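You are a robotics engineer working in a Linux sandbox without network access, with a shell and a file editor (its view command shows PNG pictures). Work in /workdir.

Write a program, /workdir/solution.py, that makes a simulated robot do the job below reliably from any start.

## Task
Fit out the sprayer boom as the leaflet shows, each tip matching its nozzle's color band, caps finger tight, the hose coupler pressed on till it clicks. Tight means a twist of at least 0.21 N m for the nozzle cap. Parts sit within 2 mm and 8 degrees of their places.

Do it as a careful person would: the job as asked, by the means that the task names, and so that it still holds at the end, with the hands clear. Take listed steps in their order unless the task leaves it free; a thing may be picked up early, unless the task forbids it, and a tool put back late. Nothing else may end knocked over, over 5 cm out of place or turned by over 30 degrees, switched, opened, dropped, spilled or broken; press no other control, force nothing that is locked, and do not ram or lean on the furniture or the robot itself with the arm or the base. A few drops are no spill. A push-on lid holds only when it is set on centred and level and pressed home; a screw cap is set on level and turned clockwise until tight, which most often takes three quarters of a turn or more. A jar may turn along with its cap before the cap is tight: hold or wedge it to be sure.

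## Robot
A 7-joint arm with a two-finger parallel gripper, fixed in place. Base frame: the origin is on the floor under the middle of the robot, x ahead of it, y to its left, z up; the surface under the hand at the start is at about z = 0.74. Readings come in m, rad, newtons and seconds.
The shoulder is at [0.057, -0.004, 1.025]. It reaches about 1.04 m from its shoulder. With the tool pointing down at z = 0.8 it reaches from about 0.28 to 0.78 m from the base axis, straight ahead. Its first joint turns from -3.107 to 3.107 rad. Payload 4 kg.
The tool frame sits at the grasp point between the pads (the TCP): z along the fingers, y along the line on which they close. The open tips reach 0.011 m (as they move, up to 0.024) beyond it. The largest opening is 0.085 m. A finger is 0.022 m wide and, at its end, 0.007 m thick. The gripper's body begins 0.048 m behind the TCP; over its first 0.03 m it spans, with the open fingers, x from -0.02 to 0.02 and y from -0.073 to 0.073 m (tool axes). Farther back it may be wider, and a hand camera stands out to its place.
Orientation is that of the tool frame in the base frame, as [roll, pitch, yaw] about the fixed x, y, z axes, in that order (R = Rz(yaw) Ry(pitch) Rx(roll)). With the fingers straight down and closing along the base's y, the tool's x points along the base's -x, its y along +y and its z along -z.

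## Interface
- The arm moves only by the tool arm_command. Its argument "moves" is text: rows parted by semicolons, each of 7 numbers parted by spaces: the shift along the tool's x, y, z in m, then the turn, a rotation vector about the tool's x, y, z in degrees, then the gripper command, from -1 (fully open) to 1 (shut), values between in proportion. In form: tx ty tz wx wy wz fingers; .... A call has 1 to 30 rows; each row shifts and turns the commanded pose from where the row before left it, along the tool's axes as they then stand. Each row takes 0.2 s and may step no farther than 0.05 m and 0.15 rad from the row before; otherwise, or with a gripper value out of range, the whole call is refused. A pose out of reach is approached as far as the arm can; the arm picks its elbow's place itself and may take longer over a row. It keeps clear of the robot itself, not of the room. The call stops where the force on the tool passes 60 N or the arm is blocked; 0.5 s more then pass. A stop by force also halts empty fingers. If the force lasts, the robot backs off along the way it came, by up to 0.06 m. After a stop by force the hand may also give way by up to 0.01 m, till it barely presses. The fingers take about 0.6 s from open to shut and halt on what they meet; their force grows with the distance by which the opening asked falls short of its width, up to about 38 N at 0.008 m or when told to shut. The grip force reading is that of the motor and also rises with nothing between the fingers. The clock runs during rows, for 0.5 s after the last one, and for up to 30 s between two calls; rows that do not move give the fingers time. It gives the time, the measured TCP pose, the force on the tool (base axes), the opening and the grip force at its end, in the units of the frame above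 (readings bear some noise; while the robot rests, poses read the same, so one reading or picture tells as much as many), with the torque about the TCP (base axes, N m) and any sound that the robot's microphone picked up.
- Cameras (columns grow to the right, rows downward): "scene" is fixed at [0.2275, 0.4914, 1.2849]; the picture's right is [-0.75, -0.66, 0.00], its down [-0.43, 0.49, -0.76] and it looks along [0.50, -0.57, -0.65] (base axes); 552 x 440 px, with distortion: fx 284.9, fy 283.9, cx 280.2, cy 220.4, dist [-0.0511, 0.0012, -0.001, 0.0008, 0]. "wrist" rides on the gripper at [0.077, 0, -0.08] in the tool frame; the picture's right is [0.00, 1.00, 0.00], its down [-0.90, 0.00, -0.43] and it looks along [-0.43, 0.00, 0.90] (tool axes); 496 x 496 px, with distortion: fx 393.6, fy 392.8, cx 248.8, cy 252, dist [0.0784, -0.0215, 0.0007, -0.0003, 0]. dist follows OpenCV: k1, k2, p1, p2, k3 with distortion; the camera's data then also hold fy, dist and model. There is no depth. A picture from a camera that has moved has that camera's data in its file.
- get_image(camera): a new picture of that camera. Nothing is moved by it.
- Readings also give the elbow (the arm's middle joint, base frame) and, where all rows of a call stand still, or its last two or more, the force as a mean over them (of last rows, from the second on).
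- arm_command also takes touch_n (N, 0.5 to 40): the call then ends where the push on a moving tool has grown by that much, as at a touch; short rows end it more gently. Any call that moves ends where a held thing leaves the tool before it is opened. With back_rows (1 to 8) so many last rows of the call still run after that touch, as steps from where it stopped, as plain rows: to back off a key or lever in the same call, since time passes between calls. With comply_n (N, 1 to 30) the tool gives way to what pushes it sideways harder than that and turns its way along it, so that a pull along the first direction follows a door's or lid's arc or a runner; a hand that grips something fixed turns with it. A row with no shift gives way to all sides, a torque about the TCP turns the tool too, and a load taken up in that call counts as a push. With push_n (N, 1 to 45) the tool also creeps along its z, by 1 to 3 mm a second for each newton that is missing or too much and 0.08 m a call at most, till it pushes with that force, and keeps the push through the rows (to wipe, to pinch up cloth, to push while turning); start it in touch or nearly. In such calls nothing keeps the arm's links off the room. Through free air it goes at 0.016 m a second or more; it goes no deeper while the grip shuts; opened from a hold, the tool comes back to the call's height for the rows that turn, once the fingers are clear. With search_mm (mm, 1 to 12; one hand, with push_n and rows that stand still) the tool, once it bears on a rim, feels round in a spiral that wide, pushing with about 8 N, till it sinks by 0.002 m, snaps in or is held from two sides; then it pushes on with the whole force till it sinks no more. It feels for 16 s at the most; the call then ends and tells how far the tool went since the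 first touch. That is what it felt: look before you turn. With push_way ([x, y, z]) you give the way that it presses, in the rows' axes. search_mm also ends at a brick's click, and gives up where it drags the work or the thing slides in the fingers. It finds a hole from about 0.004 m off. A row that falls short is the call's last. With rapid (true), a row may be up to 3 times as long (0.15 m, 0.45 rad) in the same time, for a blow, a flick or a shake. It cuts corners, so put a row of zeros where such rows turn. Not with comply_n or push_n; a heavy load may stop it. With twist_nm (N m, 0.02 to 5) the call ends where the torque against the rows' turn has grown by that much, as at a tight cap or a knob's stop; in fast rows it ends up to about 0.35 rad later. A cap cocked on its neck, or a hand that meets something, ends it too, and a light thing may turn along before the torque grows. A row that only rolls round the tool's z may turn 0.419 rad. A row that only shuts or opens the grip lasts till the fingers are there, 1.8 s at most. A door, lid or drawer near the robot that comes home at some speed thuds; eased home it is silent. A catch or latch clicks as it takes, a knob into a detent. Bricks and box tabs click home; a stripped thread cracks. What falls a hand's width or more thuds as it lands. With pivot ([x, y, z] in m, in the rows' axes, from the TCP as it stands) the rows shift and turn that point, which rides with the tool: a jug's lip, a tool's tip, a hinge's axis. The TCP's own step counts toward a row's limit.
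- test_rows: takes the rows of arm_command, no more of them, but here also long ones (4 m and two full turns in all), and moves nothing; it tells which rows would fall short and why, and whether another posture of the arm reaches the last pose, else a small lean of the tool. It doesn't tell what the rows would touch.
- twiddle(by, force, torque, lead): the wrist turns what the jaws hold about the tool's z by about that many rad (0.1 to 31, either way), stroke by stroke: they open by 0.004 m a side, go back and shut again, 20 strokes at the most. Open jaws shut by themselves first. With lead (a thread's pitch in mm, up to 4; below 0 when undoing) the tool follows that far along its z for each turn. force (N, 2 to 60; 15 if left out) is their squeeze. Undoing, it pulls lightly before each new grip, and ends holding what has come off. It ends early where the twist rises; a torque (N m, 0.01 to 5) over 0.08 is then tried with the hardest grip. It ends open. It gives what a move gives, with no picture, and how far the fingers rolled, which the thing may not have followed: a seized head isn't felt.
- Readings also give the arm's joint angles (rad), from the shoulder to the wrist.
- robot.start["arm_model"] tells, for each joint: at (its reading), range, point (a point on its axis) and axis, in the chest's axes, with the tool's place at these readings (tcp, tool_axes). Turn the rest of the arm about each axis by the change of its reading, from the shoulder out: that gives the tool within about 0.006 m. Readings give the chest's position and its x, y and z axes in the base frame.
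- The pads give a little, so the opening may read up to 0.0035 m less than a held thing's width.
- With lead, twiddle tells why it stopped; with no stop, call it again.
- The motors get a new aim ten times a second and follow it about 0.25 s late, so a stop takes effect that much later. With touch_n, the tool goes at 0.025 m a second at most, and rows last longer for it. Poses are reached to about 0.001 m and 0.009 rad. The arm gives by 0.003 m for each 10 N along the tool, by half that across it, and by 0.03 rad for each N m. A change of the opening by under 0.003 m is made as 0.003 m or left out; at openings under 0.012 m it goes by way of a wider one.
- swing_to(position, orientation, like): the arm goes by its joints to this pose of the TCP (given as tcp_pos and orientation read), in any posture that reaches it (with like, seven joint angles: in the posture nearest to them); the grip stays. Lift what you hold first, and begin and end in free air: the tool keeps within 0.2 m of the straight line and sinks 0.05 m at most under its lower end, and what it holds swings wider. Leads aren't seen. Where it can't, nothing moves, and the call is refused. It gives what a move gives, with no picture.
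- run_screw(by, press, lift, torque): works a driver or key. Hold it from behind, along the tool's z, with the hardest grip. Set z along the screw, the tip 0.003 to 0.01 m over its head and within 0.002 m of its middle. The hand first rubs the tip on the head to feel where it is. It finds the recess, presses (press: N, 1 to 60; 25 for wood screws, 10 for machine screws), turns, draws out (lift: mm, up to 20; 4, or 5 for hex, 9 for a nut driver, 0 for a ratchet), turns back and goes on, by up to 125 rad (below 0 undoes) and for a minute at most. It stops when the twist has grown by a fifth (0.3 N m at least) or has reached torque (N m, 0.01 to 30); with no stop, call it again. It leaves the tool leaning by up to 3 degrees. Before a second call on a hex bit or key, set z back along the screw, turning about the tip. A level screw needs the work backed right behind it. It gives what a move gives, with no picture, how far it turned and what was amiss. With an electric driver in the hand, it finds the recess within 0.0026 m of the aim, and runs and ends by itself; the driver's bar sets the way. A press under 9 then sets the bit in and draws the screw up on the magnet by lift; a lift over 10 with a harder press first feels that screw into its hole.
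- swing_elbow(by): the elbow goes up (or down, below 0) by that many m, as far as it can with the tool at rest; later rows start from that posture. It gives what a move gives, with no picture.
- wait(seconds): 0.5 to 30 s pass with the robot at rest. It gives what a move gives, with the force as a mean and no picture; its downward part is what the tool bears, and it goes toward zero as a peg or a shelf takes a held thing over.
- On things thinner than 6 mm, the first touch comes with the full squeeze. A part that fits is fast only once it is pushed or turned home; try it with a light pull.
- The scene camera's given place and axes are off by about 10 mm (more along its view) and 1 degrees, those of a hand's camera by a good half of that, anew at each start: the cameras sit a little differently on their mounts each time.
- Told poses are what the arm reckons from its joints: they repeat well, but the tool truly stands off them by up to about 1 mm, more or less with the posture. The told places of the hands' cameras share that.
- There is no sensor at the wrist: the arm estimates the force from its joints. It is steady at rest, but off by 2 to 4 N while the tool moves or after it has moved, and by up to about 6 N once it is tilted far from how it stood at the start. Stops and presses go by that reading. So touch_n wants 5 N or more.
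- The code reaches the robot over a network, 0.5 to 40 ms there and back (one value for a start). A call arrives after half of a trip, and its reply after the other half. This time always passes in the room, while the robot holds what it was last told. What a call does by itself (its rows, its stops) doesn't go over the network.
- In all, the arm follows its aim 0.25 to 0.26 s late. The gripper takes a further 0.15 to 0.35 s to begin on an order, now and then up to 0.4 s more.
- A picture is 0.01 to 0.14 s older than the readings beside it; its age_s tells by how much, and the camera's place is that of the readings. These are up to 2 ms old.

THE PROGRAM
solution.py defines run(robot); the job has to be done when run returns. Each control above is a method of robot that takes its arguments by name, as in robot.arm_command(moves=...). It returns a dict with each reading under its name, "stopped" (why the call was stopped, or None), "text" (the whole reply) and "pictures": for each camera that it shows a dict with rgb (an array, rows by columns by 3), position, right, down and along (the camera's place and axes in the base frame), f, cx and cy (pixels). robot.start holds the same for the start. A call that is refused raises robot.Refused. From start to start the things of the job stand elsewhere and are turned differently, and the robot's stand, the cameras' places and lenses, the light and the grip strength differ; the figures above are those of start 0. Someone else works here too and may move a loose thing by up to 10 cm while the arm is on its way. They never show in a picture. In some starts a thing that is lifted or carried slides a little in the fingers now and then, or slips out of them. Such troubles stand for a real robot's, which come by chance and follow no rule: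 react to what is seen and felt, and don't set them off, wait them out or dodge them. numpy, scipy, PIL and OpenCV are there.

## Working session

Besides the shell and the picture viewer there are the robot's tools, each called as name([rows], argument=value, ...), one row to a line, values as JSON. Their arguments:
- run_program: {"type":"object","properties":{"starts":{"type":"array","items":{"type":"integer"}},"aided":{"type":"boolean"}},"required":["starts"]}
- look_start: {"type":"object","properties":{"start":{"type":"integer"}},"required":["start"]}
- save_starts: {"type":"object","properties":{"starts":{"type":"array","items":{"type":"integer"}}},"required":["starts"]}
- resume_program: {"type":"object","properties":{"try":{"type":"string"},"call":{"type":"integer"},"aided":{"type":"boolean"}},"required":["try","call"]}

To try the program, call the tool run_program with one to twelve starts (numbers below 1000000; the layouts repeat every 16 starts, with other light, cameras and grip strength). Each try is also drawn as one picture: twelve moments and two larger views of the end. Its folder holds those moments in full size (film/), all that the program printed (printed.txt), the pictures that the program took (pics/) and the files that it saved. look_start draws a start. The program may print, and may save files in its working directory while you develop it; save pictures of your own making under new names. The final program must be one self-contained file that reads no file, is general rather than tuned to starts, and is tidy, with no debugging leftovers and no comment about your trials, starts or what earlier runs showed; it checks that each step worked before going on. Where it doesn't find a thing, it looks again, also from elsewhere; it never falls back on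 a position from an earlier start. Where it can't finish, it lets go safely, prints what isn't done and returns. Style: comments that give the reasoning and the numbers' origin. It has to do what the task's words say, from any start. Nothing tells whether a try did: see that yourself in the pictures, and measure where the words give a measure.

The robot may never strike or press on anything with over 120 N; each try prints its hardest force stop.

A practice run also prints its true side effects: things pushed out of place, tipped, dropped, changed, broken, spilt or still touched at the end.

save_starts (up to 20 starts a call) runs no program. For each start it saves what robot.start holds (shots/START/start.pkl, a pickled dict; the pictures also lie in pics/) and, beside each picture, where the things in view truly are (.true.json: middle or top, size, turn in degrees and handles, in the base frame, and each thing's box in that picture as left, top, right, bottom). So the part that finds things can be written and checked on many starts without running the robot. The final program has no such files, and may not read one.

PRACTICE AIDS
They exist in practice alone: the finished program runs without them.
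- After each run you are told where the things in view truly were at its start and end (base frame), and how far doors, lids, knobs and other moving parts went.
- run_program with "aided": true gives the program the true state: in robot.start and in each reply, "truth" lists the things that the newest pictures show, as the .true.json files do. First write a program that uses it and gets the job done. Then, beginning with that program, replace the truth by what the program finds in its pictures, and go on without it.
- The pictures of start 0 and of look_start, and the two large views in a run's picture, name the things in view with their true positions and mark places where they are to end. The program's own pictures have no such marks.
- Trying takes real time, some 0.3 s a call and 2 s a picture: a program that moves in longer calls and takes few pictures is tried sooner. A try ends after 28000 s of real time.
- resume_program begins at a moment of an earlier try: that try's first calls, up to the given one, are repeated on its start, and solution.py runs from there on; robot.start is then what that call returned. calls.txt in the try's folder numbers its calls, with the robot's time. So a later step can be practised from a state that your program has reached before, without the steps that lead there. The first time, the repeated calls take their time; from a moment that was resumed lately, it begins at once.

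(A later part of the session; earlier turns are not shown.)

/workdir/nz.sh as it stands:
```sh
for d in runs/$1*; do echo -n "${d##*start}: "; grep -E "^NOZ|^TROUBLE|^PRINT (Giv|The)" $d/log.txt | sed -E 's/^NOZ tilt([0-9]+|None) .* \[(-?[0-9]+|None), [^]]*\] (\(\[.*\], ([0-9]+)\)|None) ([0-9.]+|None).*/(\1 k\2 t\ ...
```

run_program(starts=[697,698,700,704,696,701,702,703,690,693,694,695], aided=true)

```text
start 697: the program ran to its end; ended at 311 s after 175 calls; force stops 0; side effects: none; picture: runs/060_start697/film.png
truly, at the start (base frame, m): nozzle strainer middle [0.523, 0.491, 0.756], turned 141.0 degrees; sealing washer middle [0.464, 0.361, 0.769], turned -89.0 degrees; red spray tip middle [0.362, 0.079, 0.748], turned -131.0 degrees; nozzle strainer middle [0.489, 0.137, 0.756], turned -76.0 degrees; sealing washer middle [0.465, 0.321, 0.769], turned -89.0 degrees; yellow spray tip middle [0.525, 0.353, 0.748], turned 170.0 degrees; nozzle strainer middle [0.388, 0.451, 0.756], turned 52.0 degrees; sealing washer middle [0.465, 0.281, 0.769], turned -89.0 degrees; blue spray tip middle [0.659, 0.232, 0.748], turned -44.0 degrees; nozzle cap middle [0.448, 0.089, 0.748], turned -68.0 degrees; nozzle cap middle [0.458, 0.001, 0.748], turned -31.0 degrees; nozzle cap middle [0.379, 0.002, 0.748], turned 90.0 degrees; hose coupler middle [0.356, 0.317, 0.755], turned -95.0 degrees; nozzle rack middle [0.464, 0.381, 0.756], turned -89.0 degrees
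truly, at the end (base frame, m): sealing washer middle [0.59, 0.39, 0.824], turned -101.0 degrees; red spray tip middle [0.362, 0.079, 0.748], turned -131.0 degrees; yellow spray tip middle [0.525, 0.353, 0.748], turned 170.0 degrees; nozzle strainer middle [0.59, 0.201, 0.806], turned 21.0 degrees; sealing washer middle [0.59, 0.2, 0.824], turned -115.0 degrees; blue spray tip middle [0.659, 0.232, 0.748], turned -44.0 degrees; nozzle cap middle [0.448, 0.089, 0.748], turned -68.0 degrees; nozzle cap middle [0.458, 0.001, 0.748], turned -31.0 degrees; nozzle cap middle [0.379, 0.002, 0.748], turned 90.0 degrees; hose coupler middle [0.356, 0.317, 0.755], turned -95.0 degrees; leaflet middle [0.827, 0.112, 0.873], turned -97.0 degrees; nozzle rack middle [0.464, 0.38, 0.756], turned -89.0 degrees

start 698: the program ran to its end; ended at 622 s after 308 calls; force stops 0; side effects: none; picture: runs/060_start698/film.png
truly, at the start (base frame, m): nozzle strainer middle [0.671, 0.412, 0.756], turned 72.0 degrees; sealing washer middle [0.476, 0.251, 0.769], turned -85.0 degrees; red spray tip middle [0.356, -0.052, 0.748], turned 98.0 degrees; nozzle strainer middle [0.352, 0.254, 0.756], turned -26.0 degrees; sealing washer middle [0.479, 0.211, 0.769], turned -85.0 degrees; yellow spray tip middle [0.487, 0.076, 0.748], turned 158.0 degrees; nozzle strainer middle [0.373, 0.194, 0.756], turned 74.0 degrees; sealing washer middle [0.483, 0.172, 0.769], turned -85.0 degrees; blue spray tip middle [0.534, 0.339, 0.748], turned 167.0 degrees; nozzle cap middle [0.36, 0.06, 0.748], turned -177.0 degrees; nozzle cap middle [0.613, -0.147, 0.748], turned -142.0 degrees; nozzle cap middle [0.436, -0.164, 0.748], turned 144.0 degrees; hose coupler middle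 [0.488, -0.025, 0.755], turned 36.0 degrees; nozzle rack middle [0.474, 0.271, 0.756], turned -85.0 degrees; leaflet middle [0.809, 0.271, 0.873], turned -92.0 degrees
truly, at the end (base frame, m): red spray tip middle [0.356, -0.052, 0.748], turned 98.0 degrees; yellow spray tip middle [0.487, 0.076, 0.748], turned 158.0 degrees; nozzle cap middle [0.36, 0.06, 0.748], turned -177.0 degrees; nozzle cap middle [0.613, -0.147, 0.748], turned -142.0 degrees; nozzle cap middle [0.436, -0.164, 0.748], turned 144.0 degrees; hose coupler middle [0.488, -0.025, 0.755], turned 36.0 degrees; nozzle rack middle [0.474, 0.271, 0.756], turned -85.0 degrees

start 700: the program ran to its end; ended at 353 s after 178 calls; force stops 0; side effects: none; picture: runs/060_start700/film.png
truly, at the start (base frame, m): nozzle strainer middle [0.387, -0.39, 0.756], turned 154.0 degrees; sealing washer middle [0.323, -0.473, 0.769], turned 179.0 degrees; red spray tip middle [0.232, -0.413, 0.748], turned -160.0 degrees; nozzle strainer middle [0.267, -0.571, 0.764], turned 163.0 degrees; sealing washer middle [0.283, -0.472, 0.769], turned 179.0 degrees; yellow spray tip middle [-0.045, -0.459, 0.748], turned 39.0 degrees; nozzle strainer middle [0.271, -0.534, 0.756], turned -75.0 degrees; sealing washer middle [0.243, -0.472, 0.769], turned 179.0 degrees; blue spray tip middle [0.314, -0.342, 0.748], turned -26.0 degrees; nozzle cap middle [0.319, -0.538, 0.748], turned 175.0 degrees; nozzle cap middle [0.157, -0.498, 0.748], turned 80.0 degrees; nozzle cap middle [0.218, -0.362, 0.748], turned 141.0 degrees; hose coupler middle [0.08, -0.433, 0.755], turned 18.0 degrees
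truly, at the end (base frame, m): nozzle strainer middle [0.199, -0.59, 0.806], turned 176.0 degrees; yellow spray tip middle [-0.045, -0.459, 0.748], turned 39.0 degrees; sealing washer middle [0.2, -0.59, 0.824], turned 148.0 degrees; blue spray tip middle [0.314, -0.342, 0.748], turned -26.0 degrees; nozzle cap middle [0.319, -0.538, 0.748], turned 175.0 degrees; nozzle cap middle [0.157, -0.498, 0.748], turned 80.0 degrees; nozzle cap middle [0.218, -0.362, 0.748], turned 141.0 degrees; hose coupler middle [0.08, -0.433, 0.755], turned 18.0 degrees; leaflet middle [0.098, -0.78, 0.873], turned 170.0 degrees; nozzle rack middle [0.343, -0.474, 0.756], turned 179.0 degrees

start 704: the program ran to its end; ended at 855 s after 443 calls; force stops 0; side effects: none; picture: runs/060_start704/film.png
truly, at the start (base frame, m): nozzle strainer middle [0.416, 0.317, 0.756], turned -97.0 degrees; sealing washer middle [0.514, 0.279, 0.769], turned -94.0 degrees; red spray tip middle [0.446, 0.166, 0.748], turned 163.0 degrees; nozzle strainer middle [0.505, 0.018, 0.756], turned -42.0 degrees; yellow spray tip middle [0.466, 0.094, 0.748], turned -65.0 degrees; nozzle strainer middle [0.5, 0.455, 0.756], turned -38.0 degrees; sealing washer middle [0.509, 0.2, 0.769], turned -94.0 degrees; blue spray tip middle [0.518, 0.076, 0.748], turned 118.0 degrees; nozzle cap middle [0.423, -0.03, 0.748], turned -149.0 degrees; nozzle cap middle [0.336, 0.036, 0.748], turned 30.0 degrees; nozzle cap middle [0.364, -0.036, 0.748], turned -162.0 degrees; hose coupler middle [0.402, 0.051, 0.755], turned -171.0 degrees; leaflet middle [0.768, 0.02, 0.873], turned -82.0 degrees
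truly, at the end (base frame, m): red spray tip middle [0.446, 0.166, 0.748], turned 163.0 degrees; sealing washer middle [0.591, -0.089, 0.824], turned -150.0 degrees; yellow spray tip middle [0.466, 0.094, 0.748], turned -65.0 degrees; nozzle strainer middle [0.59, 0.1, 0.806], turned -31.0 degrees; sealing washer middle [0.59, 0.1, 0.824], turned -110.0 degrees; blue spray tip middle [0.518, 0.076, 0.748], turned 118.0 degrees; nozzle cap middle [0.423, -0.03, 0.748], turned -149.0 degrees; nozzle cap middle [0.336, 0.036, 0.748], turned 30.0 degrees; nozzle cap middle [0.364, -0.036, 0.748], turned -162.0 degrees; hose coupler middle [0.402, 0.051, 0.755], turned -171.0 degrees; leaflet middle [0.768, 0.02, 0.873], turned -82.0 degrees; nozzle rack middle [0.515, 0.299, 0.756], turned -94.0 degrees

start 696: the program ran to its end; ended at 332 s after 175 calls; force stops 0; side effects: none; picture: runs/060_start696/film.png
truly, at the start (base frame, m): nozzle strainer middle [0.598, 0.331, 0.756], turned 125.0 degrees; sealing washer middle [0.52, 0.4, 0.769], turned -90.0 degrees; red spray tip middle [0.435, -0.009, 0.748], turned -44.0 degrees; nozzle strainer middle [0.434, 0.406, 0.756], turned -22.0 degrees; sealing washer middle [0.52, 0.36, 0.769], turned -90.0 degrees; yellow spray tip middle [0.461, 0.207, 0.748], turned 108.0 degrees; nozzle strainer middle [0.61, 0.252, 0.764], turned -30.0 degrees; sealing washer middle [0.52, 0.32, 0.769], turned -90.0 degrees; blue spray tip middle [0.578, 0.451, 0.748], turned 173.0 degrees; nozzle cap middle [0.547, -0.002, 0.748], turned -1.0 degrees; nozzle cap middle [0.457, 0.278, 0.748], turned -133.0 degrees; nozzle cap middle [0.502, -0.08, 0.748], turned -128.0 degrees; hose coupler middle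 [0.544, 0.104, 0.755], turned -131.0 degrees; bump knob middle [0.46, -0.32, 0.751], turned -90.0 degrees; wound spool middle [0.55, -0.4, 0.765], turned -90.0 degrees
truly, at the end (base frame, m): red spray tip middle [0.435, -0.009, 0.748], turned -44.0 degrees; sealing washer middle [0.64, 0.25, 0.824], turned -112.0 degrees; yellow spray tip middle [0.461, 0.207, 0.748], turned 108.0 degrees; nozzle strainer middle [0.64, 0.25, 0.806], turned -12.0 degrees; sealing washer middle [0.64, 0.44, 0.824], turned -101.0 degrees; blue spray tip middle [0.578, 0.451, 0.748], turned 173.0 degrees; nozzle cap middle [0.547, -0.002, 0.748], turned -1.0 degrees; nozzle cap middle [0.457, 0.278, 0.748], turned -133.0 degrees; nozzle cap middle [0.502, -0.08, 0.748], turned -128.0 degrees; hose coupler middle [0.544, 0.104, 0.755], turned -131.0 degrees; leaflet middle [0.863, 0.255, 0.873], turned -83.0 degrees; nozzle rack middle [0.52, 0.419, 0.756], turned -90.0 degrees

start 701: the program ran to its end; ended at 754 s after 415 calls; force stops 0; side effects: none; picture: runs/060_start701/film.png
truly, at the start (base frame, m): nozzle strainer middle [0.446, 0.415, 0.756], turned 168.0 degrees; sealing washer middle [0.57, 0.25, 0.769], turned -90.0 degrees; red spray tip middle [0.576, 0.116, 0.748], turned -145.0 degrees; nozzle strainer middle [0.768, 0.157, 0.756], turned -27.0 degrees; sealing washer middle [0.57, 0.21, 0.769], turned -90.0 degrees; yellow spray tip middle [0.465, 0.191, 0.748], turned -83.0 degrees; nozzle strainer middle [0.666, 0.421, 0.756], turned -131.0 degrees; sealing washer middle [0.57, 0.17, 0.769], turned -90.0 degrees; blue spray tip middle [0.594, 0.024, 0.748], turned 32.0 degrees; nozzle cap middle [0.634, 0.214, 0.748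], turned -163.0 degrees; nozzle cap middle [0.605, -0.03, 0.748], turned -164.0 degrees; nozzle cap middle [0.533, -0.035, 0.748], turned -172.0 degrees; hose coupler middle [0.624, -0.173, 0.755], turned -94.0 degrees; nozzle rack middle [0.57, 0.27, 0.756], turned -90.0 degrees
truly, at the end (base frame, m): red spray tip middle [0.576, 0.116, 0.748], turned -145.0 degrees; yellow spray tip middle [0.465, 0.191, 0.748], turned -83.0 degrees; blue spray tip middle [0.594, 0.024, 0.748], turned 32.0 degrees; nozzle cap middle [0.634, 0.214, 0.748], turned -163.0 degrees; nozzle cap middle [0.605, -0.03, 0.748], turned -164.0 degrees; nozzle cap middle [0.533, -0.035, 0.748], turned -172.0 degrees; hose coupler middle [0.624, -0.173, 0.755], turned -94.0 degrees; nozzle rack middle [0.57, 0.27, 0.756], turned -90.0 degrees

start 702: the program ran to its end; ended at 298 s after 163 calls; force stops 0; side effects: none; picture: runs/060_start702/film.png
truly, at the start (base frame, m): nozzle strainer middle [0.457, 0.311, 0.756], turned -115.0 degrees; sealing washer middle [0.571, 0.247, 0.769], turned -85.0 degrees; red spray tip middle [0.528, -0.259, 0.748], turned 55.0 degrees; nozzle strainer middle [0.635, 0.237, 0.756], turned -35.0 degrees; sealing washer middle [0.574, 0.207, 0.769], turned -85.0 degrees; yellow spray tip middle [0.466, 0.253, 0.748], turned 69.0 degrees; nozzle strainer middle [0.62, -0.048, 0.756], turned -172.0 degrees; sealing washer middle [0.577, 0.167, 0.769], turned -85.0 degrees; blue spray tip middle [0.572, 0.035, 0.748], turned -27.0 degrees; nozzle cap middle [0.477, -0.112, 0.748], turned 103.0 degrees; nozzle cap middle [0.506, 0.022, 0.748], turned 1.0 degrees; nozzle cap middle [0.542, -0.047, 0.748], turned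 103.0 degrees; hose coupler middle [0.477, -0.047, 0.755], turned 9.0 degrees; nozzle rack middle [0.569, 0.267, 0.756], turned -85.0 degrees
truly, at the end (base frame, m): nozzle strainer middle [0.69, 0.1, 0.806], turned -152.0 degrees; red spray tip middle [0.528, -0.259, 0.748], turned 55.0 degrees; yellow spray tip middle [0.466, 0.253, 0.748], turned 69.0 degrees; sealing washer middle [0.69, 0.1, 0.824], turned -126.0 degrees; blue spray tip middle [0.572, 0.035, 0.748], turned -27.0 degrees; nozzle cap middle [0.477, -0.112, 0.748], turned 103.0 degrees; nozzle cap middle [0.506, 0.022, 0.748], turned 1.0 degrees; nozzle cap middle [0.542, -0.047, 0.748], turned 103.0 degrees; hose coupler middle [0.477, -0.047, 0.755], turned 9.0 degrees; leaflet middle [0.906, 0.155, 0.873], turned -90.0 degrees; nozzle rack middle [0.569, 0.267, 0.756], turned -85.0 degrees

start 703: the program ran to its end; ended at 330 s after 184 calls; force stops 0; side effects: none; picture: runs/060_start703/film.png
truly, at the start (base frame, m): nozzle strainer middle [0.604, -0.024, 0.756], turned 31.0 degrees; sealing washer middle [0.554, 0.325, 0.769], turned -93.0 degrees; red spray tip middle [0.49, -0.098, 0.748], turned 53.0 degrees; nozzle strainer middle [0.451, 0.367, 0.756], turned 53.0 degrees; sealing washer middle [0.552, 0.285, 0.769], turned -93.0 degrees; yellow spray tip middle [0.566, 0.069, 0.748], turned -85.0 degrees; nozzle strainer middle [0.561, 0.184, 0.756], turned 69.0 degrees; sealing washer middle [0.549, 0.245, 0.769], turned -93.0 degrees; blue spray tip middle [0.604, 0.029, 0.748], turned -42.0 degrees; nozzle cap middle [0.598, 0.12, 0.748], turned -66.0 degrees; nozzle cap middle [0.468, 0.258, 0.748], turned -16.0 degrees; nozzle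 cap middle [0.489, 0.047, 0.748], turned -125.0 degrees; hose coupler middle [0.621, -0.147, 0.755], turned -23.0 degrees; nozzle rack middle [0.555, 0.345, 0.756], turned -93.0 degrees
truly, at the end (base frame, m): red spray tip middle [0.49, -0.098, 0.748], turned 53.0 degrees; yellow spray tip middle [0.566, 0.069, 0.748], turned -85.0 degrees; nozzle strainer middle [0.69, 0.15, 0.806], turned 57.0 degrees; sealing washer middle [0.69, 0.151, 0.824], turned -120.0 degrees; blue spray tip middle [0.604, 0.029, 0.748], turned -42.0 degrees; nozzle cap middle [0.598, 0.12, 0.748], turned -66.0 degrees; nozzle cap middle [0.468, 0.258, 0.748], turned -16.0 degrees; nozzle cap middle [0.489, 0.047, 0.748], turned -125.0 degrees; hose coupler middle [0.621, -0.147, 0.755], turned -23.0 degrees; leaflet middle [0.887, 0.149, 0.873], turned -90.0 degrees; nozzle rack middle [0.555, 0.345, 0.756], turned -93.0 degrees

start 690: the program ran to its end; ended at 376 s after 200 calls; force stops 0; side effects: none; picture: runs/060_start690/film.png
truly, at the start (base frame, m): nozzle strainer middle [0.478, 0.259, 0.756], turned -36.0 degrees; red spray tip middle [0.52, -0.082, 0.748], turned -172.0 degrees; nozzle strainer middle [0.557, 0.162, 0.756], turned -33.0 degrees; yellow spray tip middle [0.61, -0.038, 0.748], turned -82.0 degrees; nozzle strainer middle [0.493, 0.329, 0.756], turned -11.0 degrees; blue spray tip middle [0.553, -0.134, 0.748], turned -134.0 degrees; nozzle cap middle [0.488, -0.181, 0.748], turned -136.0 degrees; nozzle cap middle [0.484, 0.114, 0.748], turned 13.0 degrees; nozzle cap middle [0.693, -0.208, 0.748], turned 24.0 degrees; hose coupler middle [0.641, 0.108, 0.755], turned 66.0 degrees; bump knob middle [0.51, -0.47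, 0.751], turned -90.0 degrees; wound spool middle [0.6, -0.55, 0.765], turned -90.0 degrees
truly, at the end (base frame, m): red spray tip middle [0.52, -0.082, 0.748], turned -172.0 degrees; yellow spray tip middle [0.61, -0.038, 0.748], turned -82.0 degrees; nozzle strainer middle [0.69, 0.1, 0.806], turned 1.0 degrees; sealing washer middle [0.69, 0.1, 0.824], turned -126.0 degrees; blue spray tip middle [0.553, -0.134, 0.748], turned -134.0 degrees; nozzle cap middle [0.488, -0.181, 0.748], turned -136.0 degrees; nozzle cap middle [0.484, 0.114, 0.748], turned 13.0 degrees; nozzle cap middle [0.693, -0.208, 0.748], turned 24.0 degrees; hose coupler middle [0.641, 0.108, 0.755], turned 66.0 degrees; leaflet middle [0.915, 0.054, 0.873], turned -92.0 degrees; nozzle rack middle [0.618, 0.341, 0.756], turned -108.0 degrees

start 693: the program ran to its end; ended at 330 s after 182 calls; force stops 0; side effects: none; picture: runs/060_start693/film.png
truly, at the start (base frame, m): nozzle strainer middle [0.627, 0.032, 0.756], turned -167.0 degrees; sealing washer middle [0.566, 0.215, 0.769], turned -92.0 degrees; nozzle strainer middle [0.481, 0.289, 0.756], turned 90.0 degrees; sealing washer middle [0.565, 0.175, 0.769], turned -92.0 degrees; yellow spray tip middle [0.625, 0.096, 0.748], turned 45.0 degrees; nozzle strainer middle [0.444, 0.196, 0.756], turned 19.0 degrees; sealing washer middle [0.563, 0.135, 0.769], turned -92.0 degrees; blue spray tip middle [0.455, 0.124, 0.748], turned -82.0 degrees; nozzle cap middle [0.47, -0.093, 0.748], turned -145.0 degrees; nozzle cap middle [0.636, 0.182, 0.748], turned 141.0 degrees; nozzle cap middle [0.602, -0.201, 0.748], turned 79.0 degrees; hose coupler middle [0.552, 0.007, 0.755], turned -136.0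 degrees; nozzle rack middle [0.567, 0.235, 0.756], turned -92.0 degrees
truly, at the end (base frame, m): yellow spray tip middle [0.625, 0.096, 0.748], turned 45.0 degrees; nozzle strainer middle [0.69, 0.05, 0.806], turned 0.0 degrees; sealing washer middle [0.69, 0.051, 0.824], turned -130.0 degrees; blue spray tip middle [0.455, 0.124, 0.748], turned -82.0 degrees; nozzle cap middle [0.47, -0.093, 0.748], turned -145.0 degrees; nozzle cap middle [0.636, 0.182, 0.748], turned 141.0 degrees; nozzle cap middle [0.602, -0.201, 0.748], turned 79.0 degrees; hose coupler middle [0.552, 0.007, 0.755], turned -136.0 degrees; leaflet middle [0.926, 0.062, 0.873], turned -79.0 degrees; nozzle rack middle [0.567, 0.235, 0.756], turned -92.0 degrees

start 694: the program ran to its end; ended at 327 s after 181 calls; force stops 0; side effects: none; picture: runs/060_start694/film.png
truly, at the start (base frame, m): red spray tip middle [0.501, 0.111, 0.748], turned -137.0 degrees; nozzle strainer middle [0.404, 0.277, 0.756], turned 123.0 degrees; yellow spray tip middle [0.398, 0.073, 0.748], turned 98.0 degrees; nozzle strainer middle [0.448, 0.257, 0.756], turned 102.0 degrees; sealing washer middle [0.533, 0.261, 0.769], turned -82.0 degrees; blue spray tip middle [0.447, 0.079, 0.748], turned 65.0 degrees; nozzle cap middle [0.594, -0.116, 0.748], turned -117.0 degrees; nozzle cap middle [0.416, -0.007, 0.748], turned 25.0 degrees; nozzle cap middle [0.463, 0.175, 0.748], turned -114.0 degrees; hose coupler middle [0.491, -0.086, 0.755], turned 43.0 degrees
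truly, at the end (base frame, m): nozzle strainer middle [0.64, 0.2, 0.806], turned -127.0 degrees; red spray tip middle [0.501, 0.111, 0.748], turned -137.0 degrees; sealing washer middle [0.64, 0.201, 0.824], turned -116.0 degrees; yellow spray tip middle [0.398, 0.073, 0.748], turned 98.0 degrees; blue spray tip middle [0.447, 0.079, 0.748], turned 65.0 degrees; nozzle cap middle [0.594, -0.116, 0.748], turned -117.0 degrees; nozzle cap middle [0.416, -0.007, 0.748], turned 25.0 degrees; nozzle cap middle [0.463, 0.175, 0.748], turned -114.0 degrees; hose coupler middle [0.491, -0.086, 0.755], turned 43.0 degrees; leaflet middle [0.845, 0.126, 0.873], turned -105.0 degrees; nozzle rack middle [0.52, 0.36, 0.756], turned -82.0 degrees

start 695: the program ran to its end; ended at 324 s after 169 calls; force stops 0; side effects: none; picture: runs/060_start695/film.png
truly, at the start (base frame, m): nozzle strainer middle [0.6, 0.328, 0.756], turned -162.0 degrees; sealing washer middle [0.511, 0.223, 0.769], turned -72.0 degrees; red spray tip middle [0.544, -0.158, 0.748], turned -126.0 degrees; nozzle strainer middle [0.716, 0.445, 0.756], turned -129.0 degrees; sealing washer middle [0.523, 0.185, 0.769], turned -72.0 degrees; yellow spray tip middle [0.51, -0.03, 0.748], turned 10.0 degrees; nozzle strainer middle [0.599, 0.431, 0.756], turned 176.0 degrees; sealing washer middle [0.536, 0.147, 0.769], turned -72.0 degrees; blue spray tip middle [0.506, 0.011, 0.748], turned -99.0 degrees; nozzle cap middle [0.607, 0.093, 0.748], turned 122.0 degrees; nozzle cap middle [0.551, 0.016, 0.748], turned -10.0 degrees; nozzle cap middle [0.594, -0.073, 0.748], turned 75.0 degrees; hose coupler middle [0.49, -0.084, 0.755], turned 98.0 degrees; nozzle rack middle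 [0.505, 0.242, 0.756], turned -72.0 degrees
truly, at the end (base frame, m): red spray tip middle [0.544, -0.158, 0.748], turned -126.0 degrees; nozzle strainer middle [0.69, 0.151, 0.806], turned -133.0 degrees; yellow spray tip middle [0.51, -0.03, 0.748], turned 10.0 degrees; sealing washer middle [0.69, 0.15, 0.824], turned -122.0 degrees; blue spray tip middle [0.506, 0.011, 0.748], turned -99.0 degrees; nozzle cap middle [0.607, 0.093, 0.748], turned 122.0 degrees; nozzle cap middle [0.551, 0.016, 0.748], turned -10.0 degrees; nozzle cap middle [0.594, -0.073, 0.748], turned 75.0 degrees; hose coupler middle [0.49, -0.084, 0.755], turned 98.0 degrees; leaflet middle [0.875, 0.23, 0.873], turned -94.0 degrees; nozzle rack middle [0.505, 0.242, 0.756], turned -72.0 degrees
```

```bash
cd /workdir && bash nz.sh 060
```

```text
690: (2 k3 t0) !strainer is not where it was seen (2 k4 t0) (1 k-3 t0) DONE 
693: (2 k3 t0) (1 k2 t0) (1 k-2 t0) DONE 
694: (1 k-3 t0) (1 k3 t0) (1 k0 t0) DONE 
695: (1 k1 t0) (1 k3 t0) (1 k-1 t0) DONE 
696: (2 k3 t0) (1 k5 t0) (1 k2 t0) DONE 
697: (3 k3 t0) (2 k2 t0) (2 k-1 t0) DONE 
698: (2 k3 t0) !strainer is not where it was seen !no strainer is to be seen !no strainer is to be seen !no strainer is to be seen PRINT Giving up, since no strainer is to be seen. Not done: the strain 
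700: (2 k2 t0) (2 k1 t0) (2 k2 t0) DONE 
701: (2 k3 t0) (1 k2 t0) (1 kNone t) !nudged !washer is not on its seat !no washer is to be seen !no washer is to be seen !no washer is to be seen PRINT Giving up, since no washer is to be seen. Not done: the washer o 
702: (2 k4 t0) (2 k2 t0) (1 k-2 t0) DONE 
703: (1 k2 t0) (1 k13 t0) (1 k1 t0) DONE 
704: (1 k3 t0) (1 k1 t0) !washer did not go onto its seat (0 kNone t) !nudged !washer is not on its seat (0 k5 t0) DONE 
```

```bash
cd /workdir && cp fallback_054.py solution.py && ls && wc -l src/* && cat final.sh build.sh lg.sh
```

```text
__pycache__
ba.py
ba2.py
build.sh
data.py
dbg.py
exp_cap.py
exp_drop.py
exp_log.py
exp_m1.py
exp_m2.py
exp_m3.py
exp_m4.py
exp_q.py
exp_r.py
exp_rel.py
exp_rows.py
exp_s.py
exp_survey.py
exp_w.py
exp_w10.py
exp_w11.py
exp_w12.py
exp_w13.py
exp_w2.py
exp_w3.py
exp_w4.py
exp_w5.py
exp_w6.py
exp_w7.py
exp_w8.py
exp_w9.py
explore_lib.py
fallback_048.py
fallback_054.py
fcal.py
final.sh
geo.py
lg.sh
lying.pkl
main.py
mock.py
mock2.py
model.py
mont.py
nz.sh
par.py
pics
pics.py
runs
short.sh
shots
solution.py
src
src_old1
src_old2
src_old3
src_pin
start0
sub.py
t1.py
t10.py
t11.py
t12.py
t13.py
t14.py
t15.py
t16.py
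t17.py
t18.py
t19.py
t2.py
t20.py
t21.py
t22.py
t23.py
t24.py
t25.py
t26.py
t27.py
t28.py
t29.py
t3.py
t30.py
t31.py
t32.py
t33.py
t34.py
t35.py
t4.py
t5.py
t6.py
t7.py
t8.py
t9.py
v
viz.py
   96 src/10_base.py
  167 src/20_arm.py
  154 src/30_view.py
  141 src/35_solids.py
  126 src/37_fit.py
   33 src/40_calib.py
  310 src/50_bench.py
  256 src/60_plan.py
  174 src/65_scout.py
  391 src/70_job.py
 1848 total
cd /workdir; cat src/[0-9]*.py | grep -vE '^\s*(note|keep|stash)\(' > solution.py
python -m py_compile solution.py && grep -nE '(^|[^_])\b(note|keep|stash)\(' solution.py; wc -l solution.py; awk 'length>120' solution.py | wc -l
cd /workdir; cat src/[0-9]*.py dbg.py > main.py; cat main.py $1 > solution.py
for d in "$@"; do echo "== $d"; grep -E "^the |^TROUBLE|^PRINT (Giv|The)|detour" runs/$d/log.txt | sed -E 's/^the ([a-z]+ )?([a-z]{3})[a-z]* on the ([a-z]).*pitch (-?[0-9]+).*/\2>\3\4/; s/^TROUBLE (the (red |blue |yellow )?[a-z]+ )?/!/; s/ detour.*/det/; s/is not where it was seen/moved/; s/Not done.*//; s/lies where it cannot be taken/NOGRIP/; s/is not between the pads/pads/; s/has slid in the fingers/slid/; s/no .* is to be seen/UNSEEN/; s/is not [io]n (its|the) .*/notin/; s/stood askew/askew/; s/did not go onto its seat/noseat/; s/met something.*/met/; s/PRINT The boom.*/DONE/' | uniq -c | sed -E 's/^ *1 //; s/^ *([0-9]+) /\1x/' | tr '\n' ' ' | cut -c1-1500; echo; done
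```

```bash
cd /workdir && cat src/70_job.py
```

```text
# --------------------------------------------------------------------- job

# Heights of a part's foot over the rim of its nozzle or the top of the inlet:
# where it is centred, still clear of the seat; where it is set on; where it is
# home. Cap and coupler are then pushed on lightly; a washer is left to drop in.
Heights = collections.namedtuple("Heights", "clear set_on home push")
HEIGHTS = {shape: Heights(*np.array(heights) * MM) for shape, heights in {
    STRAINER: (-24.5, -27, -38, 0.3), WASHER: (0.6, 0, -6, 0), CAP: (2, -8, -12.3, 3), COUPLER: (3, -17, -19, 3),
    **{tip: (0.5, -2.2, -2.2, 0.3) for tip in TIPS.values()}}.items()}
THREAD = 3.2 * TURN       # from setting a cap on till it is tight
THREAD_PITCH = 1.5 * MM
STALL = 18 * DEG          # the hand runs on by up to this much before a stop takes effect
TIGHT = 0.4               # N m: the 0.21 asked, with room for the error of the reading
PRESS = 54                # N: over the 45 that a push fit may take, under the arm's stop at 60
WEAK_FIT = 0.36           # half hidden or in shade, a part at its place still fits with 0.45 or more
LEAST_STEP = 3.2 * MM     # the fingers may leave out a change of under 3 mm
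MOST_TRIES = 10


class Step:
    """A part to be put on a seat."""

    def __init__(self, shape, seat):
        self.shape, self.seat, self.heights = shape, seat, HEIGHTS[shape]
        self.part = Body(shape, seat.at(self.heights.home))
        self.stance = None    # set while a part may be on the seat
        self.turned = 0.0     # how far a cap has been screwed on
        self.tries = 0

    def __str__(self):
        return f"the {self.shape.name} on the {self.seat.shape.name}"


class Fitter(Scout):
    """Puts the parts on the boom, checks each, and mends what went wrong."""

    def __init__(self, robot):
        super().__init__(robot)
        self.planner = None
        self.steps = []
        self.lost = {}        # for a shape, where a part of it was last known to be

    # ---- taking and letting go

    @property
    def held(self):
        return self.grip.part.carried(self.arm.p, self.arm.axes)

    def relocate(self, body, view, span, others):
        """Shifts a body level to where one picture shows it. Returns whether it shows."""
        def likeness(trial):
            edges = fit([trial], [view], [2, 2, 0, 0, 0, 5 * body.lying], others=others)
            # Under the hand a lying strainer mirrors only wood, so its outline has to do.
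            return edges * max(painted(trial, [view], others), 0.8 * (body.shape is STRAINER and body.lying))

        trials = [body.carried(), body.carried()]
        seek(trials[1], [view], span, others=others)
        quality, trial = max(((likeness(trial), trial) for trial in trials), key=lambda entry: entry[0])
        note("  relocate", len(KEPT) - 1, body.shape.name, quality, (trial.p - body.p) / MM)
        # Less proof is needed that it has stayed than that it has moved.
        shows = quality > (WEAK_FIT if apart(trial.p, body.p) < MM else GOOD_FIT)
        if shows:
            body.p, body.axes = trial.p, trial.axes
        return shows

    def take(self, stance):
        arm, bench, grip, part = self.arm, self.bench, stance.grip, stance.body
        arm.width = stance.opening
        self.travel(*stance.pose(HOVER))
        if not self.relocate(part, self.snap(), 6 * MM, bench.near(part.p, [part])):
            self.planner.failed.append(stance.pose())
            self.miss(part, "is not where it was seen")
        if not arm.settle(*stance.pose(), grip.point, 0.4 * MM):
            self.planner.failed.append(stance.pose())
            raise Trouble(f"the fingers met something on the way to the {part.shape.name}")
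        if stance.lift:       # to get round a thin part, the pads have to rest on the top
            arm.move(arm.aim_p - (stance.lift + 0.5 * MM) * UP)
        inside = part.carried(-arm.axes.T @ arm.p, arm.axes.T)
        # About 20 N hold a light part; what is turned or pressed needs the full 38 N.
        # The pads give a little, and a washer that no peg backs squashes by 5 mm.
        soft = part.shape is WASHER and not bench.on_peg(part)
        arm.set_opening(grip.least_width - (9 if soft or part.shape in (CAP, COUPLER) else 4) * MM)
        note("  opening", arm.opening / MM, arm.reading["finger_force"], inside.p / MM - grip.part.p / MM)
        if not (arm.holds() and grip.least_width - (7 if soft else 3.5) * MM < arm.opening < grip.width + 1.5 * MM):
            arm.set_opening(stance.opening)
            self.planner.failed.append(stance.pose())
            self.miss(part, "is not between the pads")
        if soft and stance.lift:      # it lies level with the fingertips, wherever the top truly is
            up = arm.axes[2]
            inside.p += ((hand_points(grip.width) @ up).min() - inside.p @ up + part.p[2] - part.bottom) * up
        grip.shut_on(inside)
        self.grip = grip
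        bench.loose.remove(part)
        if not self.rise():
            raise Trouble(f"the {part.shape.name} did not come up")

    def miss(self, part, why):
        self.bench.loose = [other for other in self.bench.loose if other is not part]
        self.lost[part.shape] = part.middle
        raise Trouble(f"the {part.shape.name} {why}")

    def rise(self):
        arm = self.arm
        return arm.move(*arm.within_reach(arm.aim_p + HOVER * UP, arm.aim_axes), step=12 * MM)

    def let_go(self, opening):
        """Eases the grip in the fingers' least steps before it opens, since squeezed rubber springs back."""
        steps = np.arange(self.arm.width, self.grip.width, LEAST_STEP) + LEAST_STEP if self.grip else []
        for width in [*steps, opening]:
            self.arm.set_opening(width)
        self.grip = None
        self.rise()

    def set_aside(self, transfer):
        take, give = transfer.take, transfer.give
        note(" detour", take.grip.pitch / DEG, take.grip.point[0], take.cost, give.cost, give.body.p, give.body.axis)
        self.take(take)
        self.travel(*give.pose(HOVER))
        self.arm.feel_to(*give.pose())
        self.let_go(give.opening)
        if give.body.lying:   # it may have rolled or tipped over
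            self.search(give.body.shape, give.body.middle)
        else:
            self.bench.loose.append(give.body)

    def put_down(self):
        """Puts the held part on a free spot, by feel, since its place in the fingers is in doubt."""
        arm, stance = self.arm, self.planner.put_away(self.grip)
        with contextlib.suppress(Trouble):
            if stance:
                self.travel(*stance.pose(HOVER))
        if arm.holds():
            arm.feel_to(at_height(arm.aim_p, self.bench.table))

    def free_hand(self, step):
        """After a mishap: puts down what is held, or notes where it fell."""
        arm = self.arm
        if self.grip:
            if arm.holds():
                self.put_down()
            self.lost[step.shape] = self.held.middle
            if apart(self.held.middle, step.seat.p) > 0.04:
                step.stance = None
        self.let_go(arm.opening + 10 * MM if self.grip else arm.width)

    # ---- fitting

    def fetch(self, step):
        """Takes a part for a step, and returns the stance in which it is to be set on."""
        bench, shape, seat = self.bench, step.shape, step.seat
        if shape in self.lost or not bench.parts(shape):
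            self.search(shape, self.lost.pop(shape, seat.p))
        goal = Body(shape, seat.at(step.heights.set_on))
        for detours in itertools.count():
            parts = [part for part in bench.parts(shape) if not bench.on_peg(part)] or bench.parts(shape)
            if not parts:
                step.tries += MOST_TRIES // 3       # a few searches of the whole bench are enough
                raise Trouble(f"no {shape.name} is to be seen")
            transfer = cheapest(self.planner.direct(part, goal, seat) for part in parts)
            # A washer comes off its peg a little askew and may then catch in the
            # bore, so it is laid flat on the table and taken from there.
            cramped = transfer.take.cost if transfer and not bench.on_peg(parts[0]) else np.inf
            # A part that is upside down takes two quarter turns, and one more move if it is cramped.
            detour = cramped > 3 and detours < 3 and cheapest(self.planner.detour(part, goal, seat) for part in parts)
            if detour and detour.take.cost < cramped - 2:
                self.set_aside(detour)
            elif transfer:
                note(f"{step}", "cost", transfer.cost, "pitch", round(transfer.take.grip.pitch / DEG), "off", transfer.take.grip.point[0], transfer.take.body.p, transfer.take.cost, transfer.give.cost, "lift", transfer.give.lift / MM, "slope", round(np.arcsin(min(1, transfer.give.body.axis[2])) / DEG))
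                self.take(transfer.take)
                return transfer.give
            else:
                self.miss(parts[0], "lies where it cannot be taken")

    def set_on(self, step):
        """Carries the held part over its seat, checks both from there, centres
        the part and lowers it by feel."""
        arm, stance, seat = self.arm, step.stance, step.seat
        self.travel(*stance.pose(HOVER))
        view, part, seen = self.snap(), self.held, seat.carried()
        stash("over", self, seat)
        part.shape = SHADED.get(part.shape, part.shape)
        washer = step.shape is WASHER
        soft = washer and arm.opening < self.grip.width - 2 * MM
        if soft:
            part.squash(arm.axes[:, 1], arm.opening / (2 * WASHER.radius))
        quality = fit([part], [view], [1, 1, 0, 0, 0, 0], frame=arm.axes)
        slide = (part.p - self.held.p) @ arm.axes
        note("  held", quality, slide / MM)
        if quality < WEAK_FIT or np.linalg.norm(slide) > 1.5 * MM:
            # If a part never looks right against this background, feeling has to do.
            if step.tries <= MOST_TRIES // 2:
                raise Trouble(f"the {step.shape.name} has slid in the fingers")
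        elif soft:            # its depth in the fingers is known, so one picture tells its place
            self.grip.part.p[0] += slide[0]
        self.relocate(seen, view, 0, [part, *self.bench.fitted_on(seat)])
        if apart(seen.p, seat.p) < 1.5 * MM:      # this picture and the survey are about equally good
            stance.body.p = at_height((seen.p + seat.p) / 2, stance.body.p[2])
        way = step.heights.clear - step.heights.set_on
        # A washer has no taper to lead it in, and under 1 mm of play.
        centred = arm.settle(*stance.pose(way), self.grip.point, (0.1 if washer else 0.25) * MM)
        if centred and not washer:
            arm.move(arm.aim_p - (way + step.heights.push) * UP, step=way / 5, touch_n=12)
        note("  set", centred, (self.held.p - stance.body.p - stance.lift * UP) / MM, arm.force)
        if not (centred and arm.holds() and self.held.p[2] < stance.body.p[2] + stance.lift + 4 * MM):
            if step.shape is CAP:
                self.bench.fitted.remove(self.bench.fitted_on(seat)[-1])        # the tip is checked anew
            raise Trouble(f"the {step.shape.name} did not go onto its seat")

    def sits(self, step, views):
        """Whether the pictures show the part level and at home."""
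        part = step.part.carried()
        quality = fit([part], views, [1, 1, 0, 0, 0, 0], others=[step.seat, *self.bench.fitted_on(step.seat)])
        note("  sits", len(KEPT) - 1, len(views), quality, (part.p - step.part.p) / MM)
        stash("seated", self, step.seat, step.part)
        return quality > GOOD_FIT and apart(part.p, step.part.p) < 1.5 * MM

    def nudge(self, step):
        """Closes the fingers to a part's width over its seat, along two lines
        that cross. A part that has caught on the rim then drops in."""
        arm, grip = self.arm, step.stance.grip
        stances = [step.stance, *filter(None, self.planner.stances(grip, step.stance.body, True, step.seat))]
        for stance in min(itertools.product(stances, stances), key=lambda pair: (
                pair[0].cost + pair[1].cost - 10 * abs(np.sin(pair[0].heading - pair[1].heading)))):
            self.straddle(stance)
            arm.set_opening(grip.width + 2 * MM)
            self.let_go(grip.width + 12 * MM)

    def straddle(self, stance):
        """Sets the fingers, wide apart, just over a seat."""
        self.arm.width = stance.grip.width + 25 * MM
        self.travel(*stance.pose(HOVER))
        self.arm.settle(*stance.pose(0.8 * MM), stance.grip.point)

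    def clear_seat(self, step):
        """Shuts the fingers over a seat and takes off what stands askew there.
        Returns whether they met a part that a light pull does not move."""
        arm, stance = self.arm, step.stance
        self.straddle(stance)
        # For cap and coupler the pads are beside the seat, which they must not grip.
        arm.set_opening(stance.grip.width - 5 * MM if step.shape in (CAP, COUPLER) else 0)
        note("  fish", arm.opening / MM)
        met = arm.holds()
        if met and arm.move(arm.aim_p + 10 * MM * UP, step=2 * MM, touch_n=12):
            self.grip, step.stance = stance.grip, None
            raise Trouble(f"the {step.shape.name} stood askew")
        self.let_go(stance.opening)
        return met

    def start_over(self, step):
        step.stance = None
        self.miss(step.part, "is not on its seat")

    def look_at_seat(self, step):
        return self.look_round(step.seat.p, 0.17, -10 * DEG)

    def check_seated(self, step):
        """For a strainer, washer or tip, which drop home by their weight."""
        self.travel(*step.stance.pose(HOVER))
        if self.sits(step, [self.snap()]) or self.sits(step, self.look_at_seat(step)):
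            return
        self.nudge(step)
        note("TROUBLE nudged")
        if self.sits(step, self.look_at_seat(step)):
            return
        self.clear_seat(step)
        # Nothing stands over the rim now: a part that shows in the bore is in.
        if painted(step.part, self.look_at_seat(step), [step.seat]) < 0.7:
            self.start_over(step)

    def twist(self, step, run):
        """Turns the cap along a run of stances, and goes back with open fingers.
        Returns the angle turned, or None if the fingers found no cap."""
        arm, first = self.arm, run[0]
        cap, opening = first.body, arm.width
        if not arm.on_aim():      # shutting off centre on a fixed thing would wrench it
            arm.aim_here()
            if not arm.settle(*first.pose(), first.grip.point):
                raise Trouble("the fingers met something beside the cap")
        start = arm.roll(cap.p, heading_and_lean(arm.axes)[0])
        arm.set_opening(first.grip.width - 12 * MM)
        if arm.reading["stopped"] or abs(arm.opening - first.grip.width) > 3.5 * MM:
            note("  no cap", arm.opening / MM)
            arm.set_opening(opening)
            return None
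        # The hand bears down by 1 mm, about 3 N, and follows the thread.
        arm.follow([stance.pose((stance.heading - first.heading) / TURN * THREAD_PITCH - MM) for stance in run],
                   twist_nm=TIGHT)
        angle = start - arm.roll(cap.p, heading_and_lean(arm.axes)[0])
        arm.set_opening(opening)
        step.turned += angle
        note("  turns", step.turned / TURN, round(angle / DEG))
        cap.p = step.seat.at(max(step.heights.home, step.heights.set_on - step.turned / TURN * THREAD_PITCH))
        arm.follow([stance.pose() for stance in run[int(abs(angle) / HEADING_STEP)::-1] + [first]])
        return angle

    def tighten(self, step):
        """Screws the cap down. Noise in the torque reading now and then stops a
        free stroke, so only three strokes in a row that stall at once count."""
        arm = self.arm
        run = self.planner.stroke(step.stance.body, step.seat)
        note("  stroke", run[0].grip.pitch / DEG, len(run))
        arm.width = min(stance.opening for stance in run)
        self.travel(*run[0].pose(HOVER))
        found, stalls = arm.settle(*run[0].pose(), run[0].grip.point), 0
        while found and stalls < 3 and step.turned < THREAD + TURN:
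            angle = self.twist(step, run)
            found = angle is not None
            stalls = stalls + 1 if found and angle < STALL else 0
        if stalls == 3 and step.turned > THREAD - TURN:
            self.rise()
            return
        if stalls == 3:       # tight a whole turn early, the cap is cocked and is backed off
            arm.follow([stance.pose() for stance in run + run[-1:]])
            for _ in range(int((step.turned + TURN / 3) / HEADING_STEP / (len(run) - 1)) + 1):
                self.twist(step, run[::-1])
        self.rise()
        # A cap that is fast a whole turn past the thread's end has let the pads
        # slip, which takes twice the twist asked.
        if not (self.clear_seat(step) and step.turned >= THREAD + TURN):
            self.start_over(step)

    def press_home(self, step):
        """Presses the coupler straight down till it clicks."""
        arm = self.arm
        if not self.grip:
            if self.clear_seat(step) and arm.clicked:
                return
            self.start_over(step)
        for _ in range(16):
            if not arm.clicked:
                arm.bear(PRESS)
                note("  press", (self.held.p - step.part.p) / MM, arm.force, arm.reading.get("heard"))
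        for _ in range(8):
            arm.bear(0)
        note("  eased", (self.held.p - step.part.p) / MM, arm.force, arm.reading.get("heard"))
        if not arm.clicked:
            raise Trouble("the coupler did not click")
        self.let_go(step.stance.opening)

    def do(self, step):
        if not step.stance:
            step.stance, step.turned = self.fetch(step), 0.0
            self.arm.clicked = False
            self.set_on(step)
            if step.shape is not COUPLER:
                self.let_go(step.stance.opening)
        {CAP: self.tighten, COUPLER: self.press_home}.get(step.shape, self.check_seated)(step)
        self.lost.pop(step.shape, None)
        self.bench.fitted.append(step.part)

    def undone(self):
        return [step for step in self.steps if step.part not in self.bench.fitted]

    def fit_out(self):
        self.survey()
        self.planner = Planner(self.arm, self.bench, self.mount)
        # The leaflet's order: the red nozzle, then the other two together, then the coupler.
        self.steps = [Step(shape or TIPS[colour], self.bench.nozzles[colour])
                      for colours in (["red"], ["blue", "yellow"])
                      for shape in (STRAINER, WASHER, None, CAP) for colour in colours]
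        self.steps.append(Step(COUPLER, self.bench.inlet))
        while self.undone():
            step = self.undone()[0]
            step.tries += 1
            try:
                self.do(step)
            except Trouble as trouble:
                note("TROUBLE", trouble)
                self.free_hand(step)
                if step.tries >= MOST_TRIES:
                    raise
                print(f"Trying again, since {trouble}.")

    def stand_back(self):
        """Takes the hand well clear of the work."""
        self.rise()
        with contextlib.suppress(Trouble):
            if self.planner:
                self.look(self.bench.at(0, 0, RIM_HEIGHT), 0.36, bearing(self.bench.outward), -35 * DEG)


def run(robot):
    fitter = Fitter(robot)
    try:
        fitter.fit_out()
        print("The boom is fitted out.")
    except (Trouble, robot.Refused) as trouble:
        print(f"Giving up, since {trouble}. Not done: {', '.join(map(str, fitter.undone())) or 'the whole job'}.")
    fitter.stand_back()
```

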